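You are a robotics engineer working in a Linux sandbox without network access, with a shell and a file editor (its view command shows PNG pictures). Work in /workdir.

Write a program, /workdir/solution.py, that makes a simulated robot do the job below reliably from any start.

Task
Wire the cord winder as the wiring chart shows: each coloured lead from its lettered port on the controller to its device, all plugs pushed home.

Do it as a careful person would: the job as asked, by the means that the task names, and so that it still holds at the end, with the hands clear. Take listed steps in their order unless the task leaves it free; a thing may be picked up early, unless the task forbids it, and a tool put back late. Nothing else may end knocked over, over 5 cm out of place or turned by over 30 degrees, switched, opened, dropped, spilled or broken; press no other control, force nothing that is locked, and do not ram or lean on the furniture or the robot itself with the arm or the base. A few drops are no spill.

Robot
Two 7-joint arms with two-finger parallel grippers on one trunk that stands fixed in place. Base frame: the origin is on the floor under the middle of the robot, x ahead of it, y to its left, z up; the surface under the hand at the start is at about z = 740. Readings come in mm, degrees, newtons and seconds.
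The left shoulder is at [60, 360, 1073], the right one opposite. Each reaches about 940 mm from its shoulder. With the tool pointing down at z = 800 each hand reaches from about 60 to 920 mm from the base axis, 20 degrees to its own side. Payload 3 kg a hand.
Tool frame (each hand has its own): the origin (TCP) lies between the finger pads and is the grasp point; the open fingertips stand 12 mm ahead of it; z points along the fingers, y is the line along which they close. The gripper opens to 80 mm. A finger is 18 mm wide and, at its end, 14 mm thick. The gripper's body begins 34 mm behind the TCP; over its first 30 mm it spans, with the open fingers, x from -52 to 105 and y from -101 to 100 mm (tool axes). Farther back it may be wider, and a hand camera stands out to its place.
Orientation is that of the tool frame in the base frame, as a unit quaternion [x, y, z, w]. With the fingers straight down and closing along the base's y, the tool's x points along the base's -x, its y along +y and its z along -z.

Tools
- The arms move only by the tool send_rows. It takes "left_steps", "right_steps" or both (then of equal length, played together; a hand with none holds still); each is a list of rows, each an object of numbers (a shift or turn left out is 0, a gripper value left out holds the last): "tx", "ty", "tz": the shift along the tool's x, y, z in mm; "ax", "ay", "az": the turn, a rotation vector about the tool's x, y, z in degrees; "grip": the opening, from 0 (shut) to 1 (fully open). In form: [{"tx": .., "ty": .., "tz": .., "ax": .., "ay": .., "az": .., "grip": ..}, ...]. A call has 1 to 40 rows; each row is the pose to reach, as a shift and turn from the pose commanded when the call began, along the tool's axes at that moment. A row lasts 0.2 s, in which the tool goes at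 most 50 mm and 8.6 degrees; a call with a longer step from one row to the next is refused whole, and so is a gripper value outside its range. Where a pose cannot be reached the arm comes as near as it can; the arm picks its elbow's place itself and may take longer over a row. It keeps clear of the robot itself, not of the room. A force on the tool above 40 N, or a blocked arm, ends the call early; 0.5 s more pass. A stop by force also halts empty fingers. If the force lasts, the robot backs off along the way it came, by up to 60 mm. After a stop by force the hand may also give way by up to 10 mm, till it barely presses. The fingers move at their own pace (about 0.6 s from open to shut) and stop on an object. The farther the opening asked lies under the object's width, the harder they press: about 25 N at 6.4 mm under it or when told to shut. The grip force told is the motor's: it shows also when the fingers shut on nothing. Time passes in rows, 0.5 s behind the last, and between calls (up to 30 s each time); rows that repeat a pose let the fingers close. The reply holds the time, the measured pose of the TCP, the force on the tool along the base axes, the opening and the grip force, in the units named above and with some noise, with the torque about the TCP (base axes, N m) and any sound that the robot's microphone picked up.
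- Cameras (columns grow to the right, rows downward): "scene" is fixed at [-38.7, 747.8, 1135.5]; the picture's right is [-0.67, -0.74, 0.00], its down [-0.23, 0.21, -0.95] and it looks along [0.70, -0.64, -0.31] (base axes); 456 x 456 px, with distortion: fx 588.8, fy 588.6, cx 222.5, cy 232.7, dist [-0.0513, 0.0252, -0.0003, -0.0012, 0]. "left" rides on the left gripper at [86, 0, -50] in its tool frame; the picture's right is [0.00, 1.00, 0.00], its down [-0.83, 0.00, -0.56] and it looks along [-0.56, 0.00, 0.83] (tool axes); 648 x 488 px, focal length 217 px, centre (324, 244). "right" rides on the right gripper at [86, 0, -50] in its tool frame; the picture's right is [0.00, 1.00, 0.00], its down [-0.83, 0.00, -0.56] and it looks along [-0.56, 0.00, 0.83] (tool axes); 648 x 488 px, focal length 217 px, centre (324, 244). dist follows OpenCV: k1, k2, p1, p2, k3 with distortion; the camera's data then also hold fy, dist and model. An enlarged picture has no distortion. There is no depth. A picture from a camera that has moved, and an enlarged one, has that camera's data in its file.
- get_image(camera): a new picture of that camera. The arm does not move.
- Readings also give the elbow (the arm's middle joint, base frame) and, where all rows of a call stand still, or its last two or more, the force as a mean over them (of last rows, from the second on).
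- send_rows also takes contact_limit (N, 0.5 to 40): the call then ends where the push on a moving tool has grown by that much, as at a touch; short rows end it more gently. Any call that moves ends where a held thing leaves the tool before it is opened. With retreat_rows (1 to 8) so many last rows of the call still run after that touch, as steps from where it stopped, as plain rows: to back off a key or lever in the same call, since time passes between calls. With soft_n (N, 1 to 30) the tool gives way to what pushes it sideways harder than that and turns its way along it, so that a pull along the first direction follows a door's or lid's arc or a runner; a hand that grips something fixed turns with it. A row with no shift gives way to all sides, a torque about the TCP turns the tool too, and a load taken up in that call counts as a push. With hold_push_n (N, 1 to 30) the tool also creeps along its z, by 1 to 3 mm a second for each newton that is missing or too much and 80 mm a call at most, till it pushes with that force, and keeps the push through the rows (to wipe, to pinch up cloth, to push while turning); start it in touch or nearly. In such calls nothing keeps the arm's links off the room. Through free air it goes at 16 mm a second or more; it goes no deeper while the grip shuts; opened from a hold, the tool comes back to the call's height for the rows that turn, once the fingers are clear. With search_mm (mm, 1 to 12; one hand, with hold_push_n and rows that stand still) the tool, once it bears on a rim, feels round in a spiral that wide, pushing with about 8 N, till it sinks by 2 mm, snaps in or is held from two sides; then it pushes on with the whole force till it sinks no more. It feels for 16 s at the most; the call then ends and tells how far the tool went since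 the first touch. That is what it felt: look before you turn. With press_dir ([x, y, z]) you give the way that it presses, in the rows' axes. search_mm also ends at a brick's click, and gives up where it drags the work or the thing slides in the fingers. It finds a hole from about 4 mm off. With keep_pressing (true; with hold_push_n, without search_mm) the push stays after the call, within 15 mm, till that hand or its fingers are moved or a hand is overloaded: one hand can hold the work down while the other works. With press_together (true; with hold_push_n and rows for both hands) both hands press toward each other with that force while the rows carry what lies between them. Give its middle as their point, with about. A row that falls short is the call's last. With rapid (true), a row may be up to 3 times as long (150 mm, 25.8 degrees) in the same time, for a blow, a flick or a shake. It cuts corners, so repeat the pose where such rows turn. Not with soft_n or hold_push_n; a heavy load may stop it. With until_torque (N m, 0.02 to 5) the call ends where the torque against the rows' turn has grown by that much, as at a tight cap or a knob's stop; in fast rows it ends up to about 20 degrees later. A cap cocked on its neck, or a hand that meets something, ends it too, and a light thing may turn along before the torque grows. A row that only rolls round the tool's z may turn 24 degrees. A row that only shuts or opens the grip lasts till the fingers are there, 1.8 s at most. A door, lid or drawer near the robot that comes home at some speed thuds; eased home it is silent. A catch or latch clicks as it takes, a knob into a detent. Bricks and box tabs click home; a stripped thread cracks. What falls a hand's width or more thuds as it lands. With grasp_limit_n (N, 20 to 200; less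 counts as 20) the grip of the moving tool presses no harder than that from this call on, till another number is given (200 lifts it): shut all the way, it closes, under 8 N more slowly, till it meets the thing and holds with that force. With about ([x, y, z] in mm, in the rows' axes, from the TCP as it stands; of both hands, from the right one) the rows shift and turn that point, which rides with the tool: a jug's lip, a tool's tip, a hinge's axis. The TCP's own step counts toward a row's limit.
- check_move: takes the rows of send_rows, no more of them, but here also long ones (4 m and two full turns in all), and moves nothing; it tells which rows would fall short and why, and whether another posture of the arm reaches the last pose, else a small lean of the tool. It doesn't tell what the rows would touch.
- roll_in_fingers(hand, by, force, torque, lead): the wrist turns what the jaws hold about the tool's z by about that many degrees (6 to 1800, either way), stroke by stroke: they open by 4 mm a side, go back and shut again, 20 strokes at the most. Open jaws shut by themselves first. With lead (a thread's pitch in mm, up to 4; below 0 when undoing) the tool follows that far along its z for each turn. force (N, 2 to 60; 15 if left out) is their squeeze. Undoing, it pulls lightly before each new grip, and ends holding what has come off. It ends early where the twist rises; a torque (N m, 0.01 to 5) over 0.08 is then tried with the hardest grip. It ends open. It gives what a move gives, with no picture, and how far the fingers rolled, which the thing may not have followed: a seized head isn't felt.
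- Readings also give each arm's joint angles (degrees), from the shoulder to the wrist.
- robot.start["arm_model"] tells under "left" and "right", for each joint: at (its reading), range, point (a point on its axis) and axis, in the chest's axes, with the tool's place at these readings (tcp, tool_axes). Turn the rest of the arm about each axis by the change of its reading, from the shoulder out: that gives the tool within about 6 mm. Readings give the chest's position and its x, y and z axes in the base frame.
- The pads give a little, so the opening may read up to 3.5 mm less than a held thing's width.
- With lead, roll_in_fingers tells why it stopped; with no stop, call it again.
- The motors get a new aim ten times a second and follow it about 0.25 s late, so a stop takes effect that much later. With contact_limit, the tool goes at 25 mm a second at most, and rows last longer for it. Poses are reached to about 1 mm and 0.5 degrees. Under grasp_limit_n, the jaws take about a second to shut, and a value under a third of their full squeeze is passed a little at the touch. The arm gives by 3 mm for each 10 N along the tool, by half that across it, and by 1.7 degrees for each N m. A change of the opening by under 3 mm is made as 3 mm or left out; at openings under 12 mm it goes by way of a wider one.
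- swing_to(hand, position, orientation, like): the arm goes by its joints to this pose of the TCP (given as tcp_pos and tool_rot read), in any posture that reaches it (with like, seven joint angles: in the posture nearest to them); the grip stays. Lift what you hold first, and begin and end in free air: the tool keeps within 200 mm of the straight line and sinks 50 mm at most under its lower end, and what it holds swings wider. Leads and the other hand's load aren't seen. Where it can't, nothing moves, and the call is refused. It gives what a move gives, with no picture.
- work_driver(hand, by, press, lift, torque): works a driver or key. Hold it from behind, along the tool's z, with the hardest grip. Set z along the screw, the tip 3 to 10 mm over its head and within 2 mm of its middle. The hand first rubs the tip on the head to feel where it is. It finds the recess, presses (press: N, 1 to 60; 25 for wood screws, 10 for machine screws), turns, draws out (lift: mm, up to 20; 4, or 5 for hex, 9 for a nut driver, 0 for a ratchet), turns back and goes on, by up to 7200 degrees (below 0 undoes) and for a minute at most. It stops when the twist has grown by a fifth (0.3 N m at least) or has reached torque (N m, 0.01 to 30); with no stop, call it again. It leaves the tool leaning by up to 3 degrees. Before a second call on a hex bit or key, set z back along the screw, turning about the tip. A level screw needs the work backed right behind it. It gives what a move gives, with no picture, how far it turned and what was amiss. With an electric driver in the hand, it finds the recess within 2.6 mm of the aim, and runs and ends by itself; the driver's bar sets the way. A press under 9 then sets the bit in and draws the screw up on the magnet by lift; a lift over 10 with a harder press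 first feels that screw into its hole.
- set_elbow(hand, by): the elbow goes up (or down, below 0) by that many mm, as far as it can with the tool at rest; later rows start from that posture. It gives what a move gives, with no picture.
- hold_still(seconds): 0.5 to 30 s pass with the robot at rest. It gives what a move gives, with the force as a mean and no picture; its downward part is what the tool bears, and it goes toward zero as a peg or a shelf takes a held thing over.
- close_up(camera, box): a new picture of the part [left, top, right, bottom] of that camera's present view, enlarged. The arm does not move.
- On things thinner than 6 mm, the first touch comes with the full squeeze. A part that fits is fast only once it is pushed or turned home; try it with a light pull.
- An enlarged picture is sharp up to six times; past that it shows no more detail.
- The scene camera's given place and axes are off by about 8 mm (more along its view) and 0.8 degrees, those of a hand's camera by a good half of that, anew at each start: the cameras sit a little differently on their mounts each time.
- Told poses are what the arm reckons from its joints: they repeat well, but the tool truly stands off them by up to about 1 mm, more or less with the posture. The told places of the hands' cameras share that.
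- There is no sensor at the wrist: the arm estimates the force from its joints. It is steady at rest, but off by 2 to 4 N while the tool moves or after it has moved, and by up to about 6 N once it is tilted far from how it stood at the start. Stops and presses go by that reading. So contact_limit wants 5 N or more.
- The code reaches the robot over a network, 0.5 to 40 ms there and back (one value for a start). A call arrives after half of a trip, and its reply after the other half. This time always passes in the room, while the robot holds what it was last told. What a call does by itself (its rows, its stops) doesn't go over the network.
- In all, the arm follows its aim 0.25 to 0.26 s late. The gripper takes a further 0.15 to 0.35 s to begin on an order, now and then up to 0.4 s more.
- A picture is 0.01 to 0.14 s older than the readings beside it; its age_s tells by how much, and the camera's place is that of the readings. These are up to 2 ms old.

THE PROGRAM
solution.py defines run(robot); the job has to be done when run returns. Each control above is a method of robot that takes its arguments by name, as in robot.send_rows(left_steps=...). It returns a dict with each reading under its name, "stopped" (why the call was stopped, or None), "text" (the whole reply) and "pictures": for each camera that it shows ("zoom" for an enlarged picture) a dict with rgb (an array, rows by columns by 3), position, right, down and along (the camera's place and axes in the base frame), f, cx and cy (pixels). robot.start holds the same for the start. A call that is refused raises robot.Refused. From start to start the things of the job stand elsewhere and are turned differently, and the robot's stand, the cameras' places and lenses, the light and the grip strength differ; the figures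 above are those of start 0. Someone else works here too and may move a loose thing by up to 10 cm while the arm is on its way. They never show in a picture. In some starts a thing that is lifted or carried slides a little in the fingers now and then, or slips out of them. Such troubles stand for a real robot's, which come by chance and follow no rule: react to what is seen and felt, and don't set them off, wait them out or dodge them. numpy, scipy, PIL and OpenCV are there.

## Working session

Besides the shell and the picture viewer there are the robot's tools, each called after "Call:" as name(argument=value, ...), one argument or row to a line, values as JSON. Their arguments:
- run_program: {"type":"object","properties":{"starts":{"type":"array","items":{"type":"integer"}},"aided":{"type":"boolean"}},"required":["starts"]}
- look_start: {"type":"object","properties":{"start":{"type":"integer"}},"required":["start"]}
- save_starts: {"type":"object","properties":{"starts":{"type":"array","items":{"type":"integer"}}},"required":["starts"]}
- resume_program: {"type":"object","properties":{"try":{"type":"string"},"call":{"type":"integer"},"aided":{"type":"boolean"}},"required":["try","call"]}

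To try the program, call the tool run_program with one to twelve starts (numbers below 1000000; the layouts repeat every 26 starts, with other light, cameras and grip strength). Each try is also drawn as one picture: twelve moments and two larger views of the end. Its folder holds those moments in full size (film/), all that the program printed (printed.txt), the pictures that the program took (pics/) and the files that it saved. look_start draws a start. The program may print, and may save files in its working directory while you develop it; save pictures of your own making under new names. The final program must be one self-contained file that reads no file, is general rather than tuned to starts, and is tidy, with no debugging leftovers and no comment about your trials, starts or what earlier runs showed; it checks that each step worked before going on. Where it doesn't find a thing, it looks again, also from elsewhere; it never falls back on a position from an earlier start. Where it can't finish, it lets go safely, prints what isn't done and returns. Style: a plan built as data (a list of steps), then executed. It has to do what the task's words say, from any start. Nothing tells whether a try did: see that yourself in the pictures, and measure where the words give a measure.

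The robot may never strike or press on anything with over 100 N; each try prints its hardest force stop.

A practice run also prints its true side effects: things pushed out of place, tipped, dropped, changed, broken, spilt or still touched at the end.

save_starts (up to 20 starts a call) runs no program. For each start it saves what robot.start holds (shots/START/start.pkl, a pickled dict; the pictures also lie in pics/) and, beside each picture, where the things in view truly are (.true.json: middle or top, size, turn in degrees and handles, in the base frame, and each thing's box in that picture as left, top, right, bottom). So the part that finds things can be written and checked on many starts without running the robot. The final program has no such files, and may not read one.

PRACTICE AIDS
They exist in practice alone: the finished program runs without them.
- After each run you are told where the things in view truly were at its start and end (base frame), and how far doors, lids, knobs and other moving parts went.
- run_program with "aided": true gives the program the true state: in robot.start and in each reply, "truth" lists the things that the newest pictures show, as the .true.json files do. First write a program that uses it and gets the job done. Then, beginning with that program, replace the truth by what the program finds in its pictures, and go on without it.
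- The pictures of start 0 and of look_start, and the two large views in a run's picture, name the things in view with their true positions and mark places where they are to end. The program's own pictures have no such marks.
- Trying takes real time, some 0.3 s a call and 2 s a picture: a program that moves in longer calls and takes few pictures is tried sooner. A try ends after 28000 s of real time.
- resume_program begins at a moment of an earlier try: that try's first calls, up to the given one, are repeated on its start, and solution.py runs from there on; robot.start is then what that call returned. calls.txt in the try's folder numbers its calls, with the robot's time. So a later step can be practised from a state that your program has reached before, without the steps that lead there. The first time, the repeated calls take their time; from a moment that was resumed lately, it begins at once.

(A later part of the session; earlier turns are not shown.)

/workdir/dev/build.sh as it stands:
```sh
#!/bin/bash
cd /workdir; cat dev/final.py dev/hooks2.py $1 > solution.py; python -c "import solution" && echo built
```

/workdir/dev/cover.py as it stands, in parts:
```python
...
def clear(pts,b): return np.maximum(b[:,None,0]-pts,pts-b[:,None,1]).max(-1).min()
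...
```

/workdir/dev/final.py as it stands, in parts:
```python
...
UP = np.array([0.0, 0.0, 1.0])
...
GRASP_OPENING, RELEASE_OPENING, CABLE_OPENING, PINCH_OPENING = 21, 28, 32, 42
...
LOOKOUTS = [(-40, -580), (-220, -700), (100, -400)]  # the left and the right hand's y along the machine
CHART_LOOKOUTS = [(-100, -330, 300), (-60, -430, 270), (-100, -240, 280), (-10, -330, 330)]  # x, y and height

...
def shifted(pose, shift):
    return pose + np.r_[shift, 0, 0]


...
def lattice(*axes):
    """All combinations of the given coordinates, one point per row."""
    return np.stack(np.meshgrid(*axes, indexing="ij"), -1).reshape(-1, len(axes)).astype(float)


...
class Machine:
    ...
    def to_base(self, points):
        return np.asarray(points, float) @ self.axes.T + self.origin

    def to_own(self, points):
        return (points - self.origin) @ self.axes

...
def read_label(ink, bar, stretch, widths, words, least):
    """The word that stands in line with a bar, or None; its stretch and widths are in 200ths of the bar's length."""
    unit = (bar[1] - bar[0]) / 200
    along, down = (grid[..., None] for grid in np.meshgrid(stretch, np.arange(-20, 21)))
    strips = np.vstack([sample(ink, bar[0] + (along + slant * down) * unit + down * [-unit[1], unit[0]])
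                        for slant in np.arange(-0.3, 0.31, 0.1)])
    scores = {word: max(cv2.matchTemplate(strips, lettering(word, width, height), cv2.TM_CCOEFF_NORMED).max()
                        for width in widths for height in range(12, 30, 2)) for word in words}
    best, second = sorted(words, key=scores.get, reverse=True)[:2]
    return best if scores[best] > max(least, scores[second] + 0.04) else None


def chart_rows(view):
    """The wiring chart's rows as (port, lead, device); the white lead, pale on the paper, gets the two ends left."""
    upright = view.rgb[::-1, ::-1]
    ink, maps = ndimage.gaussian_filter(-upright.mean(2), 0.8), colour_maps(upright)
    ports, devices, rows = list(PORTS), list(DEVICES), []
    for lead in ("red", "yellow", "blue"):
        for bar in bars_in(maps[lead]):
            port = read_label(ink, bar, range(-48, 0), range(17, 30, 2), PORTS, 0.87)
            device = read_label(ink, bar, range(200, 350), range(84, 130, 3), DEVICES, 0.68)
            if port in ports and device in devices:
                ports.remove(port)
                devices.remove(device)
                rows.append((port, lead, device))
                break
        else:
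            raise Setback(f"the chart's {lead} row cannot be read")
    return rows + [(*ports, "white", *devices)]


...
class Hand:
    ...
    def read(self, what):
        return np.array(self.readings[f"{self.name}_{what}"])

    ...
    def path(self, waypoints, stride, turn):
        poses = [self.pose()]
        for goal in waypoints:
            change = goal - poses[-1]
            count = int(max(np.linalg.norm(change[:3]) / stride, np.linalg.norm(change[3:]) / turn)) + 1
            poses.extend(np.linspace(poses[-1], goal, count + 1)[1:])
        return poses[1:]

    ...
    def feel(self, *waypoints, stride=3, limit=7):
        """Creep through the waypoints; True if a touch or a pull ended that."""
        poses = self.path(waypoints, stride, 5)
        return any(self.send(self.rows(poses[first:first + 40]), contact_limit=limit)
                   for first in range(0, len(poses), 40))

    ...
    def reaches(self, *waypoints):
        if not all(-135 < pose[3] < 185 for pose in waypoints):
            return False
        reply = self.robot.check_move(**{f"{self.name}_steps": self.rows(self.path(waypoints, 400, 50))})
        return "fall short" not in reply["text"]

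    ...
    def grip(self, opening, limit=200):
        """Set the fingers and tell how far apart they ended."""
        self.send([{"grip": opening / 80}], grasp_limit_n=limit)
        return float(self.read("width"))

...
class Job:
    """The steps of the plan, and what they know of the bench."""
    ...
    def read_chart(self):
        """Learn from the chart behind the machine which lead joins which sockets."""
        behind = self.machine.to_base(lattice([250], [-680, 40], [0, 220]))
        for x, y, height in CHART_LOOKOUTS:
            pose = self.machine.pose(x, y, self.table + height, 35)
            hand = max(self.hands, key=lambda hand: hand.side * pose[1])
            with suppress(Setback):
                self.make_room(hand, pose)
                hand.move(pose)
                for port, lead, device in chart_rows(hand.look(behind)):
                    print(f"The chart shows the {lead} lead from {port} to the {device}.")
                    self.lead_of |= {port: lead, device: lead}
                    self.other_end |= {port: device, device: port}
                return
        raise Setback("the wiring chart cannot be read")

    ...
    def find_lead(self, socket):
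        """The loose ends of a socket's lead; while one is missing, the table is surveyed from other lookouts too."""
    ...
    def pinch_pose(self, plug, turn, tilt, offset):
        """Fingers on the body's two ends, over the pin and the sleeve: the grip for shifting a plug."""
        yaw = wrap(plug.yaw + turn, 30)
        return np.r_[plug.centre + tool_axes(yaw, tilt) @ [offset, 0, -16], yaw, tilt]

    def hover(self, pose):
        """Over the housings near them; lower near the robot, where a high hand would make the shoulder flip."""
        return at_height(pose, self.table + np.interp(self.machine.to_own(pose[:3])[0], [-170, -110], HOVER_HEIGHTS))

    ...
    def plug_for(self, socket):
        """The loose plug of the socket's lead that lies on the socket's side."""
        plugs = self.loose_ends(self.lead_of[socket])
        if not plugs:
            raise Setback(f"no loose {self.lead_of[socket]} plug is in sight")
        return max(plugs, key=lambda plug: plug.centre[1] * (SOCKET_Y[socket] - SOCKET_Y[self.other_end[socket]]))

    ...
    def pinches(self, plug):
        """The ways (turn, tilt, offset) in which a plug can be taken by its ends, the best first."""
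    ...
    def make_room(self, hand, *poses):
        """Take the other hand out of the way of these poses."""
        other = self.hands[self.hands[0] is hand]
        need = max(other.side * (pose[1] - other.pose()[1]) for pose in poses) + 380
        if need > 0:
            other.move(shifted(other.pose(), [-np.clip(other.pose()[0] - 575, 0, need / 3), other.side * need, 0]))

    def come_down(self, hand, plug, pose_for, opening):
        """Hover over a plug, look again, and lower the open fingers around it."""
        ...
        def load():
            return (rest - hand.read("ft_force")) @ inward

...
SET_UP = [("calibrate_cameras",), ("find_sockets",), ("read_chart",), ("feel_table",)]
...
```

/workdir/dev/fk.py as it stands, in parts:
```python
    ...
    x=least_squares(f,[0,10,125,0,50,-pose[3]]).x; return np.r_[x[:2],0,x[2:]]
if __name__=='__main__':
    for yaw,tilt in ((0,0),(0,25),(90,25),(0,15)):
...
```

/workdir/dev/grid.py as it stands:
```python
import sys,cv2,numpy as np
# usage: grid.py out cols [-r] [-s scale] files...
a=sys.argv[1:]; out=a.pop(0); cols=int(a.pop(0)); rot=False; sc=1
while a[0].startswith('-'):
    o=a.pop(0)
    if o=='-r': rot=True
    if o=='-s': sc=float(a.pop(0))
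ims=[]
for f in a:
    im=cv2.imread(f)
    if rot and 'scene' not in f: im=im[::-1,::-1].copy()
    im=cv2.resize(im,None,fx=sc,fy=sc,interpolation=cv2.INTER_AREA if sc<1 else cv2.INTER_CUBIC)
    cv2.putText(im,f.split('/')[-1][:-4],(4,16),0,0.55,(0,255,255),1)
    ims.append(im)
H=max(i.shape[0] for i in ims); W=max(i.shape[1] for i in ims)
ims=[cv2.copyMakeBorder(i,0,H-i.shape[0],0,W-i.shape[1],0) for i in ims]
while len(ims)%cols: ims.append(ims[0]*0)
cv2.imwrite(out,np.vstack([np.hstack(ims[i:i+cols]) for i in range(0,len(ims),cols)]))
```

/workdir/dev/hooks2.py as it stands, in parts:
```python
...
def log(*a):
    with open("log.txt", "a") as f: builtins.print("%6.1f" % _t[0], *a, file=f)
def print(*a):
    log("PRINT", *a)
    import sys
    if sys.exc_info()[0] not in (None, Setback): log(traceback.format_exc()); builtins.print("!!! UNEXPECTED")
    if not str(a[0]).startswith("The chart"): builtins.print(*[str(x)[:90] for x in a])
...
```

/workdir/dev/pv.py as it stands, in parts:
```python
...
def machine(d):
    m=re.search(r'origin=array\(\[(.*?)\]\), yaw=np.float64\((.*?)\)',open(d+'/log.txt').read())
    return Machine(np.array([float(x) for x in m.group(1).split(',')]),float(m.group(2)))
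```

Call:
run_program(
  starts=[212,213,214,215,216,217,218,219,220,221,222],
  aided=true,
)

```text
start 212: the program ran to its end; ended at 40 s after 30 calls; force stops 0; side effects: none; picture: runs/036_start212/film.png
truly, at the start (base frame, mm): red lead middle [727.0, -113.0, 743.0]; red plug middle [706.0, 164.0, 747.0], turned 5.0 degrees; red plug middle [748.0, -390.0, 747.0], turned -176.0 degrees; blue lead middle [654.0, -128.0, 744.0]; blue plug middle [667.0, 158.0, 747.0], turned -3.0 degrees; blue plug middle [638.0, -416.0, 747.0], turned 177.0 degrees; yellow lead middle [672.0, -42.0, 743.0]; yellow plug middle [676.0, 235.0, 747.0], turned 179.0 degrees; yellow plug middle [662.0, -319.0, 747.0], turned -1.0 degrees; white lead middle [590.0, -28.0, 743.0]; white plug middle [581.0, 260.0, 747.0], turned 3.0 degrees; white plug middle [599.0, -316.0, 747.0], turned 177.0 degrees
truly, at the end (base frame, mm): red lead middle [727.0, -113.0, 743.0]; red plug middle [706.0, 164.0, 747.0], turned 5.0 degrees; red plug middle [748.0, -390.0, 747.0], turned -176.0 degrees; blue lead middle [654.0, -128.0, 744.0]; blue plug middle [667.0, 158.0, 747.0], turned -3.0 degrees; blue plug middle [638.0, -416.0, 747.0], turned 177.0 degrees; yellow lead middle [672.0, -42.0, 743.0]; yellow plug middle [676.0, 235.0, 747.0], turned 179.0 degrees; yellow plug middle [662.0, -319.0, 747.0], turned -1.0 degrees; white lead middle [590.0, -28.0, 743.0]; white plug middle [581.0, 260.0, 747.0], turned 3.0 degrees; white plug middle [599.0, -316.0, 747.0], turned 177.0 degrees; wiring chart middle [1066.0, -29.0, 873.0], turned -84.0 degrees; new cork brake disc middle [667.0, 630.0, 745.0], turned -90.0 degrees

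start 213: the program ran to its end; ended at 42 s after 31 calls; force stops 0; side effects: none; picture: runs/036_start213/film.png
truly, at the start (base frame, mm): red lead middle [727.0, -51.0, 743.0]; red plug middle [751.0, 226.0, 747.0], turned -5.0 degrees; red plug middle [701.0, -327.0, 747.0], turned 174.0 degrees; blue lead middle [604.0, -31.0, 743.0]; blue plug middle [631.0, 255.0, 747.0], turned -3.0 degrees; blue plug middle [575.0, -318.0, 747.0], turned -3.0 degrees; yellow lead middle [720.0, 122.0, 743.0]; yellow plug middle [744.0, 399.0, 747.0], turned 3.0 degrees; yellow plug middle [698.0, -155.0, 747.0], turned -3.0 degrees; white lead middle [582.0, 127.0, 743.0]; white plug middle [584.0, 415.0, 747.0], turned 1.0 degrees; white plug middle [580.0, -161.0, 747.0], turned 174.0 degrees
truly, at the end (base frame, mm): red lead middle [727.0, -51.0, 743.0]; red plug middle [751.0, 226.0, 747.0], turned -5.0 degrees; red plug middle [701.0, -327.0, 747.0], turned 174.0 degrees; blue lead middle [604.0, -31.0, 743.0]; blue plug middle [631.0, 255.0, 747.0], turned -3.0 degrees; blue plug middle [575.0, -318.0, 747.0], turned -3.0 degrees; yellow lead middle [720.0, 122.0, 743.0]; yellow plug middle [744.0, 399.0, 747.0], turned 3.0 degrees; yellow plug middle [698.0, -155.0, 747.0], turned -3.0 degrees; white lead middle [582.0, 127.0, 743.0]; white plug middle [584.0, 415.0, 747.0], turned 1.0 degrees; white plug middle [580.0, -161.0, 747.0], turned 174.0 degrees; red bobbin middle [677.0, -579.0, 766.0], turned -90.0 degrees; red bobbin middle [757.0, -579.0, 766.0], turned -90.0 degrees; wiring chart middle [1031.0, 135.0, 873.0], turned -75.0 degrees; gold bobbin middle [677.0, -647.0, 766.0], turned -90.0 degrees

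start 214: the program ran to its end; ended at 37 s after 28 calls; force stops 0; side effects: none; picture: runs/036_start214/film.png
truly, at the start (base frame, mm): red lead middle [747.0, -91.0, 743.0]; red plug middle [752.0, 187.0, 747.0], turned -1.0 degrees; red plug middle [741.0, -368.0, 747.0], turned 178.0 degrees; blue lead middle [621.0, -70.0, 743.0]; blue plug middle [578.0, 214.0, 747.0], turned 10.0 degrees; blue plug middle [662.0, -355.0, 747.0], turned 11.0 degrees; yellow lead middle [734.0, 126.0, 743.0]; yellow plug middle [781.0, 400.0, 747.0], turned -2.0 degrees; yellow plug middle [688.0, -148.0, 747.0], turned -8.0 degrees; white lead middle [620.0, 75.0, 744.0]; white plug middle [627.0, 362.0, 747.0], turned 0.0 degrees; white plug middle [615.0, -210.0, 747.0], turned -172.0 degrees
truly, at the end (base frame, mm): red lead middle [747.0, -91.0, 743.0]; red plug middle [752.0, 187.0, 747.0], turned -1.0 degrees; red plug middle [741.0, -368.0, 747.0], turned 178.0 degrees; blue lead middle [621.0, -70.0, 743.0]; blue plug middle [578.0, 214.0, 747.0], turned 10.0 degrees; blue plug middle [662.0, -355.0, 747.0], turned 11.0 degrees; yellow lead middle [734.0, 126.0, 743.0]; yellow plug middle [781.0, 400.0, 747.0], turned -2.0 degrees; yellow plug middle [688.0, -148.0, 747.0], turned -8.0 degrees; white lead middle [620.0, 75.0, 744.0]; white plug middle [627.0, 362.0, 747.0], turned 0.0 degrees; white plug middle [615.0, -210.0, 747.0], turned -172.0 degrees; wiring chart middle [1036.0, 119.0, 873.0], turned -84.0 degrees; new cork brake disc middle [667.0, 680.0, 745.0], turned -90.0 degrees

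start 215: the program ran to its end; ended at 44 s after 33 calls; force stops 0; side effects: none; picture: runs/036_start215/film.png
truly, at the start (base frame, mm): red lead middle [684.0, 13.0, 745.0]; red plug middle [729.0, 273.0, 747.0], turned -19.0 degrees; red plug middle [681.0, -257.0, 747.0], turned 172.0 degrees; blue lead middle [626.0, 29.0, 743.0]; blue plug middle [631.0, 317.0, 747.0], turned 0.0 degrees; blue plug middle [618.0, -259.0, 747.0], turned 1.0 degrees; yellow lead middle [706.0, 179.0, 743.0]; yellow plug middle [732.0, 453.0, 747.0], turned 174.0 degrees; yellow plug middle [683.0, -95.0, 747.0], turned -5.0 degrees; white lead middle [603.0, 159.0, 743.0]; white plug middle [596.0, 447.0, 747.0], turned 2.0 degrees; white plug middle [565.0, -122.0, 747.0], turned 155.0 degrees
truly, at the end (base frame, mm): red lead middle [684.0, 13.0, 745.0]; red plug middle [729.0, 273.0, 747.0], turned -19.0 degrees; red plug middle [681.0, -257.0, 747.0], turned 172.0 degrees; blue lead middle [626.0, 29.0, 743.0]; blue plug middle [631.0, 317.0, 747.0], turned 0.0 degrees; blue plug middle [618.0, -259.0, 747.0], turned 1.0 degrees; yellow lead middle [706.0, 179.0, 743.0]; yellow plug middle [732.0, 453.0, 747.0], turned 174.0 degrees; yellow plug middle [683.0, -95.0, 747.0], turned -5.0 degrees; white lead middle [603.0, 159.0, 743.0]; white plug middle [596.0, 447.0, 747.0], turned 2.0 degrees; white plug middle [565.0, -122.0, 747.0], turned 155.0 degrees; red bobbin middle [677.0, -529.0, 766.0], turned -90.0 degrees; wiring chart middle [1013.0, 40.0, 873.0], turned -97.0 degrees; red bobbin middle [757.0, -529.0, 766.0], turned -90.0 degrees; gold bobbin middle [677.0, -597.0, 766.0], turned -90.0 degrees

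start 216: the program ran to its end; ended at 31 s after 25 calls; force stops 0; side effects: none; picture: runs/036_start216/film.png
truly, at the start (base frame, mm): red lead middle [598.0, -121.0, 743.0]; red plug middle [602.0, 157.0, 747.0], turned 0.0 degrees; red plug middle [594.0, -398.0, 747.0], turned 179.0 degrees; blue lead middle [556.0, -115.0, 743.0]; blue plug middle [566.0, 173.0, 747.0], turned 0.0 degrees; blue plug middle [546.0, -403.0, 747.0], turned 0.0 degrees; yellow lead middle [650.0, -98.0, 743.0]; yellow plug middle [642.0, 180.0, 747.0], turned -178.0 degrees; yellow plug middle [661.0, -375.0, 747.0], turned 3.0 degrees; white lead middle [480.0, -94.0, 743.0]; white plug middle [473.0, 194.0, 747.0], turned 2.0 degrees; white plug middle [486.0, -381.0, 747.0], turned 176.0 degrees
truly, at the end (base frame, mm): red lead middle [598.0, -121.0, 743.0]; red plug middle [602.0, 157.0, 747.0], turned 0.0 degrees; red plug middle [594.0, -398.0, 747.0], turned 179.0 degrees; blue lead middle [556.0, -115.0, 743.0]; blue plug middle [566.0, 173.0, 747.0], turned 0.0 degrees; blue plug middle [546.0, -403.0, 747.0], turned 0.0 degrees; yellow lead middle [650.0, -98.0, 743.0]; yellow plug middle [642.0, 180.0, 747.0], turned -178.0 degrees; yellow plug middle [661.0, -375.0, 747.0], turned 3.0 degrees; white lead middle [480.0, -94.0, 743.0]; white plug middle [473.0, 194.0, 747.0], turned 2.0 degrees; white plug middle [486.0, -381.0, 747.0], turned 176.0 degrees; new cork brake disc middle [567.0, 630.0, 745.0], turned -90.0 degrees; scrap tray middle [717.0, 660.0, 752.0], turned -90.0 degrees; wiring chart middle [969.0, -93.0, 873.0], turned -102.0 degrees

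start 217: the program ran to its end; ended at 38 s after 29 calls; force stops 0; side effects: none; picture: runs/036_start217/film.png
truly, at the start (base frame, mm): red lead middle [633.0, -77.0, 744.0]; red plug middle [658.0, 199.0, 747.0], turned -4.0 degrees; red plug middle [593.0, -353.0, 747.0], turned 171.0 degrees; blue lead middle [628.0, -132.0, 743.0]; blue plug middle [605.0, 153.0, 747.0], turned -1.0 degrees; blue plug middle [657.0, -418.0, 747.0], turned 10.0 degrees; yellow lead middle [573.0, 22.0, 744.0]; yellow plug middle [586.0, 293.0, 747.0], turned 1.0 degrees; yellow plug middle [457.0, -203.0, 749.0], turned 146.0 degrees; white lead middle [521.0, 73.0, 743.0]; white plug middle [547.0, 360.0, 747.0], turned -5.0 degrees; white plug middle [492.0, -213.0, 747.0], turned 174.0 degrees; wiring chart middle [940.0, 87.0, 873.0], turned -73.0 degrees
truly, at the end (base frame, mm): red lead middle [633.0, -77.0, 744.0]; red plug middle [658.0, 199.0, 747.0], turned -4.0 degrees; red plug middle [593.0, -353.0, 747.0], turned 171.0 degrees; blue lead middle [628.0, -132.0, 743.0]; blue plug middle [605.0, 153.0, 747.0], turned -1.0 degrees; blue plug middle [657.0, -418.0, 747.0], turned 10.0 degrees; yellow lead middle [573.0, 22.0, 744.0]; yellow plug middle [586.0, 293.0, 747.0], turned 1.0 degrees; yellow plug middle [457.0, -203.0, 749.0], turned 146.0 degrees; white lead middle [521.0, 73.0, 743.0]; white plug middle [547.0, 360.0, 747.0], turned -5.0 degrees; white plug middle [492.0, -213.0, 747.0], turned 174.0 degrees; wiring chart middle [940.0, 87.0, 873.0], turned -73.0 degrees; new cork brake disc middle [567.0, 680.0, 745.0], turned -90.0 degrees
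-10 -330 the chart's red row cannot be read

start 218: the program ran to its end; ended at 32 s after 25 calls; force stops 0; side effects: none; picture: runs/036_start218/film.png
truly, at the start (base frame, mm): red lead middle [608.0, -144.0, 743.0]; red plug middle [624.0, 125.0, 747.0], turned -29.0 degrees; red plug middle [596.0, -418.0, 747.0], turned 175.0 degrees; blue lead middle [545.0, -136.0, 743.0]; blue plug middle [566.0, 151.0, 747.0], turned -2.0 degrees; blue plug middle [523.0, -423.0, 747.0], turned -2.0 degrees; yellow lead middle [634.0, 82.0, 744.0]; yellow plug middle [693.0, 352.0, 747.0], turned 167.0 degrees; yellow plug middle [576.0, -187.0, 747.0], turned -5.0 degrees; white lead middle [491.0, -56.0, 743.0]; white plug middle [505.0, 231.0, 747.0], turned -2.0 degrees; white plug middle [476.0, -344.0, 747.0], turned 176.0 degrees
truly, at the end (base frame, mm): red lead middle [608.0, -144.0, 743.0]; red plug middle [624.0, 125.0, 747.0], turned -29.0 degrees; red plug middle [596.0, -418.0, 747.0], turned 175.0 degrees; blue lead middle [545.0, -136.0, 743.0]; blue plug middle [566.0, 151.0, 747.0], turned -2.0 degrees; blue plug middle [523.0, -423.0, 747.0], turned -2.0 degrees; yellow lead middle [634.0, 82.0, 744.0]; yellow plug middle [693.0, 352.0, 747.0], turned 167.0 degrees; yellow plug middle [576.0, -187.0, 747.0], turned -5.0 degrees; white lead middle [491.0, -56.0, 743.0]; white plug middle [505.0, 231.0, 747.0], turned -2.0 degrees; white plug middle [476.0, -344.0, 747.0], turned 176.0 degrees; new cork brake disc middle [567.0, 630.0, 745.0], turned -90.0 degrees; scrap tray middle [717.0, 660.0, 752.0], turned -90.0 degrees; wiring chart middle [975.0, -48.0, 873.0], turned -89.0 degrees

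start 219: the program ran to its end; ended at 40 s after 29 calls; force stops 0; side effects: none; picture: runs/036_start219/film.png
truly, at the start (base frame, mm): red lead middle [746.0, 101.0, 743.0]; red plug middle [759.0, 379.0, 747.0], turned -2.0 degrees; red plug middle [732.0, -176.0, 747.0], turned 177.0 degrees; blue lead middle [688.0, 17.0, 744.0]; blue plug middle [665.0, 300.0, 747.0], turned 176.0 degrees; blue plug middle [720.0, -265.0, 747.0], turned 5.0 degrees; yellow lead middle [705.0, 201.0, 743.0]; yellow plug middle [722.0, 477.0, 747.0], turned -4.0 degrees; yellow plug middle [681.0, -72.0, 747.0], turned -179.0 degrees; white lead middle [656.0, 121.0, 743.0]; white plug middle [632.0, 408.0, 747.0], turned 6.0 degrees; white plug middle [679.0, -166.0, 747.0], turned 101.0 degrees
truly, at the end (base frame, mm): red lead middle [746.0, 101.0, 743.0]; red plug middle [759.0, 379.0, 747.0], turned -2.0 degrees; red plug middle [732.0, -176.0, 747.0], turned 177.0 degrees; blue lead middle [688.0, 17.0, 744.0]; blue plug middle [665.0, 300.0, 747.0], turned 176.0 degrees; blue plug middle [720.0, -265.0, 747.0], turned 5.0 degrees; yellow lead middle [705.0, 201.0, 743.0]; yellow plug middle [722.0, 477.0, 747.0], turned -4.0 degrees; yellow plug middle [681.0, -72.0, 747.0], turned -179.0 degrees; white lead middle [656.0, 121.0, 743.0]; white plug middle [632.0, 408.0, 747.0], turned 6.0 degrees; white plug middle [679.0, -166.0, 747.0], turned 101.0 degrees; red bobbin middle [677.0, -529.0, 766.0], turned -90.0 degrees; red bobbin middle [757.0, -529.0, 766.0], turned -90.0 degrees; wiring chart middle [1043.0, 165.0, 873.0], turned -73.0 degrees; gold bobbin middle [677.0, -597.0, 766.0], turned -90.0 degrees

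start 220: the program ran to its end; ended at 31 s after 24 calls; force stops 0; side effects: none; picture: runs/036_start220/film.png
truly, at the start (base frame, mm): red lead middle [745.0, -104.0, 743.0]; red plug middle [756.0, 173.0, 747.0], turned -2.0 degrees; red plug middle [734.0, -382.0, 747.0], turned 177.0 degrees; blue lead middle [661.0, -111.0, 743.0]; blue plug middle [649.0, 176.0, 747.0], turned 4.0 degrees; blue plug middle [672.0, -399.0, 747.0], turned 5.0 degrees; yellow lead middle [697.0, -14.0, 743.0]; yellow plug middle [717.0, 263.0, 747.0], turned 174.0 degrees; yellow plug middle [707.0, -290.0, 747.0], turned 10.0 degrees; white lead middle [584.0, 53.0, 743.0]; white plug middle [589.0, 340.0, 747.0], turned 0.0 degrees; white plug middle [578.0, -235.0, 747.0], turned 174.0 degrees
truly, at the end (base frame, mm): red lead middle [745.0, -104.0, 743.0]; red plug middle [756.0, 173.0, 747.0], turned -2.0 degrees; red plug middle [734.0, -382.0, 747.0], turned 177.0 degrees; blue lead middle [661.0, -111.0, 743.0]; blue plug middle [649.0, 176.0, 747.0], turned 4.0 degrees; blue plug middle [672.0, -399.0, 747.0], turned 5.0 degrees; yellow lead middle [697.0, -14.0, 743.0]; yellow plug middle [717.0, 263.0, 747.0], turned 174.0 degrees; yellow plug middle [707.0, -290.0, 747.0], turned 10.0 degrees; white lead middle [584.0, 53.0, 743.0]; white plug middle [589.0, 340.0, 747.0], turned 0.0 degrees; white plug middle [578.0, -235.0, 747.0], turned 174.0 degrees; new cork brake disc middle [667.0, 630.0, 745.0], turned -90.0 degrees; wiring chart middle [1095.0, 2.0, 873.0], turned -91.0 degrees; scrap tray middle [817.0, 660.0, 752.0], turned -90.0 degrees

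start 221: the program ran to its end; ended at 38 s after 28 calls; force stops 0; side effects: none; picture: runs/036_start221/film.png
truly, at the start (base frame, mm): red lead middle [748.0, 0.0, 743.0]; red plug middle [759.0, 277.0, 747.0], turned -2.0 degrees; red plug middle [737.0, -278.0, 747.0], turned 177.0 degrees; blue lead middle [668.0, -75.0, 743.0]; blue plug middle [572.0, 190.0, 747.0], turned 35.0 degrees; blue plug middle [714.0, -359.0, 747.0], turned -172.0 degrees; yellow lead middle [681.0, 46.0, 744.0]; yellow plug middle [702.0, 323.0, 747.0], turned -4.0 degrees; yellow plug middle [661.0, -229.0, 747.0], turned 180.0 degrees; white lead middle [622.0, 79.0, 743.0]; white plug middle [644.0, 366.0, 747.0], turned -3.0 degrees; white plug middle [599.0, -208.0, 747.0], turned 3.0 degrees
truly, at the end (base frame, mm): red lead middle [748.0, 0.0, 743.0]; red plug middle [759.0, 277.0, 747.0], turned -2.0 degrees; red plug middle [737.0, -278.0, 747.0], turned 177.0 degrees; blue lead middle [668.0, -75.0, 743.0]; blue plug middle [572.0, 190.0, 747.0], turned 35.0 degrees; blue plug middle [714.0, -359.0, 747.0], turned -172.0 degrees; yellow lead middle [681.0, 46.0, 744.0]; yellow plug middle [702.0, 323.0, 747.0], turned -4.0 degrees; yellow plug middle [661.0, -229.0, 747.0], turned 180.0 degrees; white lead middle [622.0, 79.0, 743.0]; white plug middle [644.0, 366.0, 747.0], turned -3.0 degrees; white plug middle [599.0, -208.0, 747.0], turned 3.0 degrees; wiring chart middle [1107.0, 20.0, 873.0], turned -91.0 degrees; new cork brake disc middle [667.0, 680.0, 745.0], turned -90.0 degrees

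start 222: the program ran to its end; ended at 30 s after 24 calls; force stops 0; side effects: none; picture: runs/036_start222/film.png
truly, at the start (base frame, mm): red lead middle [752.0, -141.0, 743.0]; red plug middle [748.0, 137.0, 747.0], turned 1.0 degrees; red plug middle [756.0, -419.0, 747.0], turned -180.0 degrees; blue lead middle [645.0, -142.0, 744.0]; blue plug middle [618.0, 143.0, 747.0], turned -1.0 degrees; blue plug middle [660.0, -428.0, 747.0], turned -177.0 degrees; yellow lead middle [646.0, -123.0, 743.0]; yellow plug middle [684.0, 153.0, 747.0], turned 170.0 degrees; yellow plug middle [610.0, -398.0, 747.0], turned -7.0 degrees; white lead middle [627.0, 54.0, 743.0]; white plug middle [675.0, 338.0, 747.0], turned -9.0 degrees; white plug middle [579.0, -230.0, 747.0], turned -5.0 degrees
truly, at the end (base frame, mm): red lead middle [752.0, -141.0, 743.0]; red plug middle [748.0, 137.0, 747.0], turned 1.0 degrees; red plug middle [756.0, -419.0, 747.0], turned -180.0 degrees; blue lead middle [645.0, -142.0, 744.0]; blue plug middle [618.0, 143.0, 747.0], turned -1.0 degrees; blue plug middle [660.0, -428.0, 747.0], turned -177.0 degrees; yellow lead middle [646.0, -123.0, 743.0]; yellow plug middle [684.0, 153.0, 747.0], turned 170.0 degrees; yellow plug middle [610.0, -398.0, 747.0], turned -7.0 degrees; white lead middle [627.0, 54.0, 743.0]; white plug middle [675.0, 338.0, 747.0], turned -9.0 degrees; white plug middle [579.0, -230.0, 747.0], turned -5.0 degrees; new cork brake disc middle [667.0, 630.0, 745.0], turned -90.0 degrees; wiring chart middle [1027.0, -94.0, 873.0], turned -81.0 degrees; scrap tray middle [817.0, 660.0, 752.0], turned -90.0 degrees
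```

```bash
cd /workdir && cat > dev/chart.py <<'E'
import sys, pickle, types
sys.path.insert(0, "dev")
import final
from final import *
src = open("dev/final.py").read().replace("    return best if scores[best]", "    SC.append((best, scores[best], scores[second]))\n    return best if scores[best]")
ns = {"SC": [], "__name__": "final"}; exec(src, ns)
rng = np.random.default_rng(0)
for label, degrade in (("plain", lambda a: a), ("blur+noise", lambda a: np.clip(cv2.GaussianBlur(a, None, 1.3) * 0.6 + rng.normal(0, 4, a.shape), 0, 255).astype(np.float32))):
    ns["SC"].clear(); res = Counter()
    for f in sys.argv[1:]:
        for i, v in enumerate(pickle.load(open(f, "rb"))):
            try: res[str(sorted(ns["chart_rows"](types.SimpleNamespace(rgb=degrade(v["rgb"].astype(np.float32))))))] += 1
            except ns["Setback"] as e: res[f"view {i} {e}"] += 1
    print(label, res)
    for w in ("A", "B", "C", "D", "lamp", "counter", "motor", "sensor"):
        s = np.array([x[1:] for x in ns["SC"] if x[0] == w]).reshape(-1, 2)
        if len(s): print("  ", w, len(s), "lowest", np.sort(s[:, 0])[:4].round(2), "margins", np.sort(s[:, 0] - s[:, 1])[:4].round(2))
E
python dev/chart.py runs/035_*/chart.pkl runs/036_*/chart.pkl; grep -h "left\|right" runs/036_*/log.txt | awk '{print}' | head -12; python dev/grid.py dev/g.png 4 -r -s 0.55 runs/036_start{217,219,221}/pics/*zoom*.png
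```

```text
plain Counter({"[('A', 'yellow', 'lamp'), ('B', 'blue', 'counter'), ('C', 'red', 'motor'), ('D', 'white', 'sensor')]": 55, "view 3 the chart's red row cannot be read": 1})
   A 55 lowest [0.93 0.93 0.93 0.93] margins [0.29 0.3  0.3  0.31]
   B 55 lowest [0.93 0.93 0.93 0.93] margins [0.08 0.08 0.08 0.09]
   C 56 lowest [0.94 0.95 0.95 0.95] margins [0.16 0.16 0.17 0.17]
   lamp 55 lowest [0.77 0.78 0.78 0.79] margins [0.27 0.27 0.29 0.31]
   counter 55 lowest [0.74 0.76 0.85 0.86] margins [0.21 0.23 0.23 0.24]
   motor 56 lowest [0.64 0.7  0.72 0.8 ] margins [0.19 0.28 0.29 0.3 ]
blur+noise Counter({"[('A', 'yellow', 'lamp'), ('B', 'blue', 'counter'), ('C', 'red', 'motor'), ('D', 'white', 'sensor')]": 56})
   A 56 lowest [0.95 0.95 0.95 0.95] margins [0.28 0.29 0.3  0.3 ]
   B 56 lowest [0.92 0.93 0.93 0.93] margins [0.1  0.1  0.11 0.11]
   C 56 lowest [0.94 0.94 0.95 0.95] margins [0.16 0.16 0.17 0.17]
   lamp 56 lowest [0.82 0.83 0.83 0.83] margins [0.28 0.3  0.31 0.33]
   counter 56 lowest [0.82 0.82 0.83 0.83] margins [0.16 0.18 0.2  0.21]
   motor 56 lowest [0.75 0.8  0.81 0.85] margins [0.24 0.28 0.29 0.29]
  21.7 right [  1.4  15.8  23.  114.1 -47.3  25.3  60.5]
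  24.8 right [ -6.   19.   19.1 115.3 -46.4  16.3  51.5]
  32.1 left [ 12.5  24.1  20.4 104.  -52.2  31.4  69.3]
  39.5 right [  0.8  27.8  24.5  93.6 -42.5  33.6  49.8]
  22.6 left [ 11.6  21.7  20.7 104.7 -48.2  32.2  65.8]
  31.7 right [ 13.2  22.8   8.9 107.4 -43.5  22.   57.2]
  37.3 left [  5.3  16.5  17.2 115.5 -49.5  22.1  63. ]
  42.0 left [ 12.1  33.8  20.2  83.  -42.4  39.2  53.2]
  21.4 right [  9.1  18.8  20.  108.9 -47.7  28.9  63.6]
  24.2 right [  1.8  20.6  16.2 111.7 -47.2  20.1  56.3]
  30.3 left [ 10.3  19.9  17.5 110.  -49.4  26.8  65.4]
  37.1 right [  8.3  31.1  21.2  87.3 -42.2  37.1  52.1]
```

View /workdir/dev/g.png

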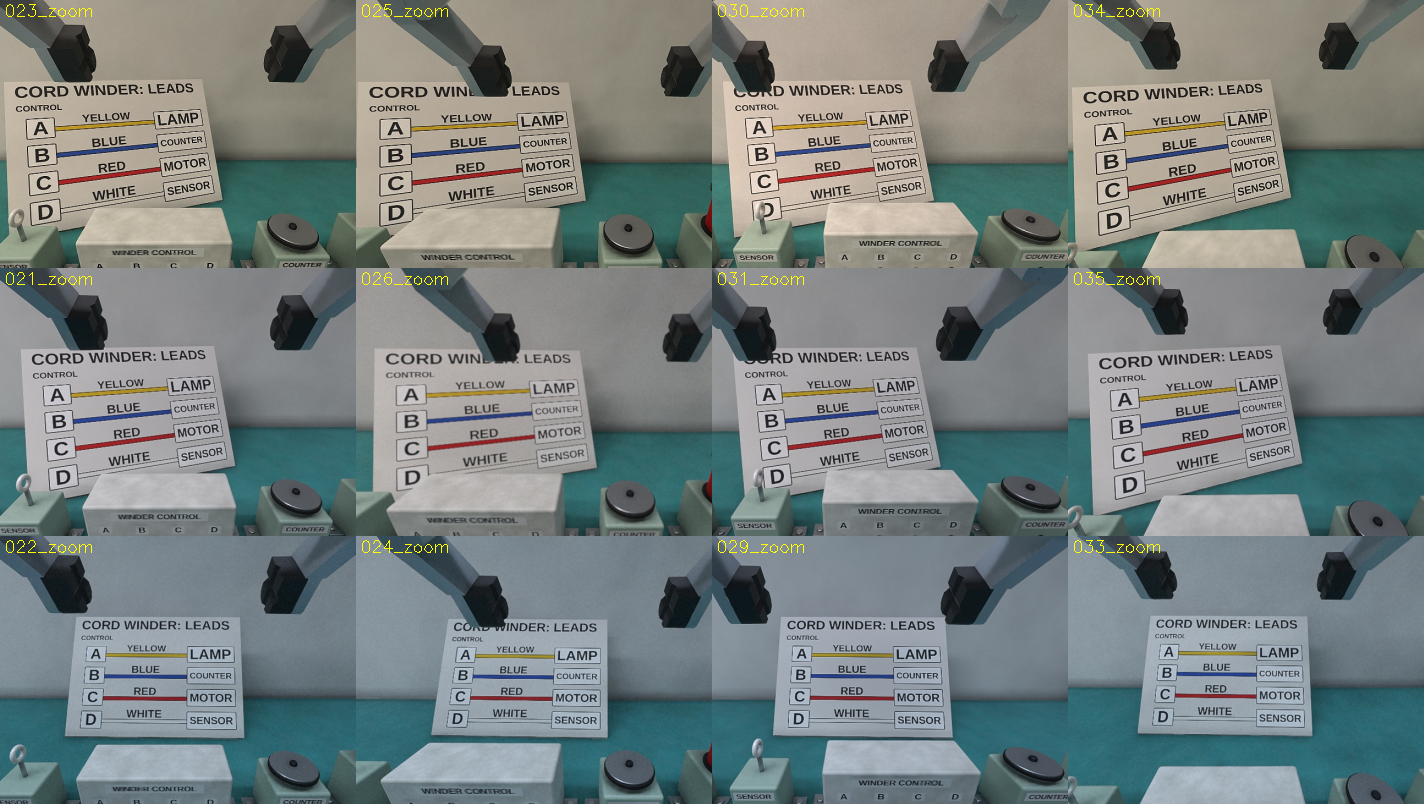

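```bash
cd /workdir && python - <<'E'
src = open("dev/final.py").read()
def sub(old, new):
    global src
    assert src.count(old) == 1, (src.count(old), old)
    src = src.replace(old, new)
sub("range(-48, 0), range(17, 30, 2)", "range(-52, 0), range(15, 34, 2)")
sub("range(200, 350), range(84, 130, 3)", "range(200, 360), range(70, 140, 3)")
sub("np.arange(-0.3, 0.31, 0.1)", "np.arange(-0.4, 0.41, 0.1)")
sub("range(12, 30, 2)", "range(12, 33, 2)")
sub('''        behind = self.machine.to_base(lattice([250], [-680, 40], [0, 220]))
        for x, y, height in CHART_LOOKOUTS:
            pose = self.machine.pose(x, y, self.table + height, 35)
''', '''        for x, y, height in CHART_LOOKOUTS:
            pose = self.machine.pose(x, y, self.table + height, 35)
            behind = self.machine.to_base(lattice([250], [y - 380, y + 380], [0, 220]))
''')
sub("[(-100, -330, 300), (-60, -430, 270), (-100, -240, 280), (-10, -330, 330)]", "[(-100, -320, 300), (-60, -430, 270), (-100, -210, 290), (-10, -320, 330)]")
open("dev/final.py", "w").write(src)
E
time python dev/chart.py runs/035_*/chart.pkl runs/036_*/chart.pkl; cat dev/resumed.py; grep -n "^def run" -B8 -A22 dev/final.py | head -5
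```

```text
plain Counter({"[('A', 'yellow', 'lamp'), ('B', 'blue', 'counter'), ('C', 'red', 'motor'), ('D', 'white', 'sensor')]": 56})
   A 56 lowest [0.93 0.93 0.94 0.94] margins [0.26 0.26 0.27 0.27]
   B 56 lowest [0.93 0.93 0.93 0.93] margins [0.08 0.08 0.08 0.09]
   C 56 lowest [0.94 0.95 0.95 0.95] margins [0.16 0.16 0.17 0.17]
   lamp 56 lowest [0.78 0.78 0.79 0.79] margins [0.23 0.25 0.26 0.26]
   counter 56 lowest [0.86 0.87 0.87 0.87] margins [0.19 0.2  0.2  0.2 ]
   motor 56 lowest [0.88 0.89 0.89 0.89] margins [0.32 0.33 0.36 0.37]
blur+noise Counter({"[('A', 'yellow', 'lamp'), ('B', 'blue', 'counter'), ('C', 'red', 'motor'), ('D', 'white', 'sensor')]": 56})
   A 56 lowest [0.95 0.95 0.95 0.95] margins [0.28 0.28 0.29 0.29]
   B 56 lowest [0.92 0.93 0.93 0.93] margins [0.1  0.1  0.11 0.11]
   C 56 lowest [0.94 0.94 0.95 0.95] margins [0.16 0.16 0.17 0.17]
   lamp 56 lowest [0.83 0.83 0.84 0.84] margins [0.25 0.26 0.29 0.29]
   counter 56 lowest [0.83 0.83 0.83 0.83] margins [0.14 0.14 0.16 0.16]
   motor 56 lowest [0.89 0.89 0.89 0.9 ] margins [0.29 0.32 0.33 0.34]


def resumed(robot, d, filled):
    """A Job set up from an earlier try's log."""
    import re
    text = open(d + "/log.txt").read()
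    line = next(l for l in text.splitlines() if l.startswith("Machine"))
    arrays = [np.array([float(x) for x in a.split(",")]) for a in re.findall(r"array\(\[(.*?)\]\)", line)]
    job = Job(robot)
    job.machine = Machine(arrays[0], float(re.search(r"float64\((.*?)\)", line).group(1)))
    job.table = arrays[0][2] - SOCKET_HEIGHT
    for i, h in enumerate(job.hands): h.camera_place, h.camera_swivel = arrays[1 + 2 * i], arrays[2 + 2 * i]
    job.filled, job.home = set(filled), set(filled)
    robot.start.setdefault("pictures", {})
    for h in job.hands:
        if h.name not in robot.start["pictures"]: robot.start["pictures"].update(robot.get_image(camera=h.name)["pictures"])
    return job
1264-
1265-SET_UP = [("calibrate_cameras",), ("find_sockets",), ("read_chart",), ("feel_table",)]
1266-ORDER = ["A", "C", "B", "D", "sensor", "lamp", "counter", "motor"]
1267-# The second round of "connect" takes up whatever the first had to leave.
1268-PLAN = SET_UP + [(action, socket) for action in ("connect", "connect", "inspect") for socket in ORDER]
real	8m11.433s
user	8m4.372s
sys	0m1.040s
```

```bash
cd /workdir && cat > dev/p2.py <<'E'

def overboard(job, socket, by):
    job.find_lead(socket)
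    plug = job.plug_for(socket)
    way = job.pinches(plug)[0]
    pinch = job.pinch_pose(plug, *way)
    hand = next(h for h in sorted(job.hands, key=lambda h: -h.side * plug.centre[1]) if h.reaches(job.hover(pinch), pinch))
    job.make_room(hand, pinch)
    job.come_down(hand, plug, lambda seen: job.pinch_pose(seen, *way), PINCH_OPENING)
    hand.grip(0, limit=20)
    own = job.machine.to_own(plug.centre)
    goal = np.r_[job.machine.to_base([job.map.edge - by, own[1] - 60, 0])[:2], pinch[2:]]
    hand.feel(shifted(pinch, 30 * UP), shifted(goal, 30 * UP), goal, stride=15, limit=15)
    hand.grip(PINCH_OPENING)
    log("OVERBOARD", socket)
Job.overboard = overboard
PLAN = SET_UP + [("connect", "D"), ("overboard", "sensor", 60), ("connect", "sensor"), ("connect", "B"), ("connect", "A"), ("overboard", "lamp", 120), ("connect", "lamp")]
E
dev/build.sh dev/p2.py
```

```text
built
```

Call:
run_program(
  starts=[223,228],
  aided=true,
)

```text
start 223: the program ran to its end; ended at 946 s after 674 calls; force stops 0; side effects: none; picture: runs/037_start223/film.png
truly, at the start (base frame, mm): red lead middle [727.0, 101.0, 743.0]; red plug middle [708.0, 377.0, 747.0], turned 10.0 degrees; red plug middle [726.0, -177.0, 747.0], turned 179.0 degrees; blue lead middle [689.0, -82.0, 743.0]; blue plug middle [643.0, 199.0, 747.0], turned 17.0 degrees; blue plug middle [744.0, -363.0, 747.0], turned 12.0 degrees; yellow lead middle [705.0, 225.0, 744.0]; yellow plug middle [757.0, 496.0, 747.0], turned 172.0 degrees; yellow plug middle [595.0, -24.0, 747.0], turned -38.0 degrees; white lead middle [675.0, 110.0, 744.0]; white plug middle [658.0, 397.0, 747.0], turned 1.0 degrees; white plug middle [673.0, -176.0, 747.0], turned -177.0 degrees
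truly, at the end (base frame, mm): red lead middle [689.0, 91.0, 755.0]; red plug middle [772.0, 67.0, 780.0], turned -94.0 degrees; red plug middle [633.0, -54.0, 748.0], turned -45.0 degrees; blue lead middle [684.0, -31.0, 753.0]; blue plug middle [782.0, 113.0, 780.0], turned -89.0 degrees; blue plug middle [725.0, -297.0, 748.0], turned -171.0 degrees; yellow lead middle [694.0, 241.0, 771.0]; yellow plug middle [772.0, 390.0, 780.0], turned 91.0 degrees; yellow plug middle [772.0, 159.0, 780.0], turned -93.0 degrees; white lead middle [704.0, 146.0, 775.0]; white plug middle [782.0, 270.0, 780.0], turned -90.0 degrees; white plug middle [782.0, 21.0, 780.0], turned -92.0 degrees; red bobbin middle [677.0, -529.0, 766.0], turned -90.0 degrees; red bobbin middle [757.0, -529.0, 766.0], turned -90.0 degrees; wiring chart middle [1024.0, 21.0, 873.0], turned -105.0 degrees; new cork brake disc middle [667.0, 780.0, 745.0], turned -90.0 degrees
Not done: no plug is home in counter, motor

start 228: the program ran to its end; ended at 1085 s after 903 calls; force stops 2, the hardest at 55 N; side effects: blue lead a on the floor; blue lead b on the floor; picture: runs/037_start228/film.png
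truly, at the start (base frame, mm): red lead middle [719.0, -58.0, 744.0]; red plug middle [617.0, 182.0, 747.0], turned 54.0 degrees; red plug middle [743.0, -332.0, 747.0], turned -178.0 degrees; blue lead middle [612.0, -79.0, 743.0]; blue plug middle [572.0, 206.0, 747.0], turned 3.0 degrees; blue plug middle [648.0, -365.0, 747.0], turned -173.0 degrees; yellow lead middle [708.0, 57.0, 743.0]; yellow plug middle [715.0, 334.0, 747.0], turned 179.0 degrees; yellow plug middle [703.0, -221.0, 747.0], turned -1.0 degrees; white lead middle [586.0, 34.0, 743.0]; white plug middle [584.0, 322.0, 747.0], turned 4.0 degrees; white plug middle [588.0, -254.0, 747.0], turned 10.0 degrees
truly, at the end (base frame, mm): red lead middle [691.0, -124.0, 772.0]; red plug middle [771.0, -33.0, 780.0], turned -94.0 degrees; red plug middle [771.0, -329.0, 780.0], turned -100.0 degrees; blue lead middle [560.0, -299.0, 3.0]; yellow lead middle [652.0, 154.0, 763.0]; yellow plug middle [769.0, 290.0, 779.0], turned -91.0 degrees; yellow plug middle [771.0, 58.0, 779.0], turned -98.0 degrees; white lead middle [647.0, 70.0, 769.0]; white plug middle [782.0, 170.0, 780.0], turned -90.0 degrees; white plug middle [782.0, -79.0, 780.0], turned 96.0 degrees; red bobbin middle [677.0, -629.0, 766.0], turned -90.0 degrees; red bobbin middle [757.0, -629.0, 766.0], turned -90.0 degrees; wiring chart middle [1039.0, -132.0, 873.0], turned -101.0 degrees
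connect sensor - stopped in row 3 (left hand): the force on the tool passed its limit at 55 N (the readings
connect sensor - stopped in row 7 (left hand): the force on the tool passed its limit at 54 N (the readings
connect B - the blue lead cannot be reached where it lies
connect B - the blue lead cannot be reached where it lies
connect B - the blue lead cannot be reached where it lies
connect B - the blue lead cannot be reached where it lies
connect B - the blue lead cannot be reached where it lies
overboard lamp 120 - no loose yellow plug is in sight
overboard lamp 120 - no loose yellow plug is in sight
overboard lamp 120 - no loose yellow plug is in sight
overboard lamp 120 - no loose yellow plug is in sight
overboard lamp 120 - no loose yellow plug is in sight
Not done: no plug is home in B, counter
```

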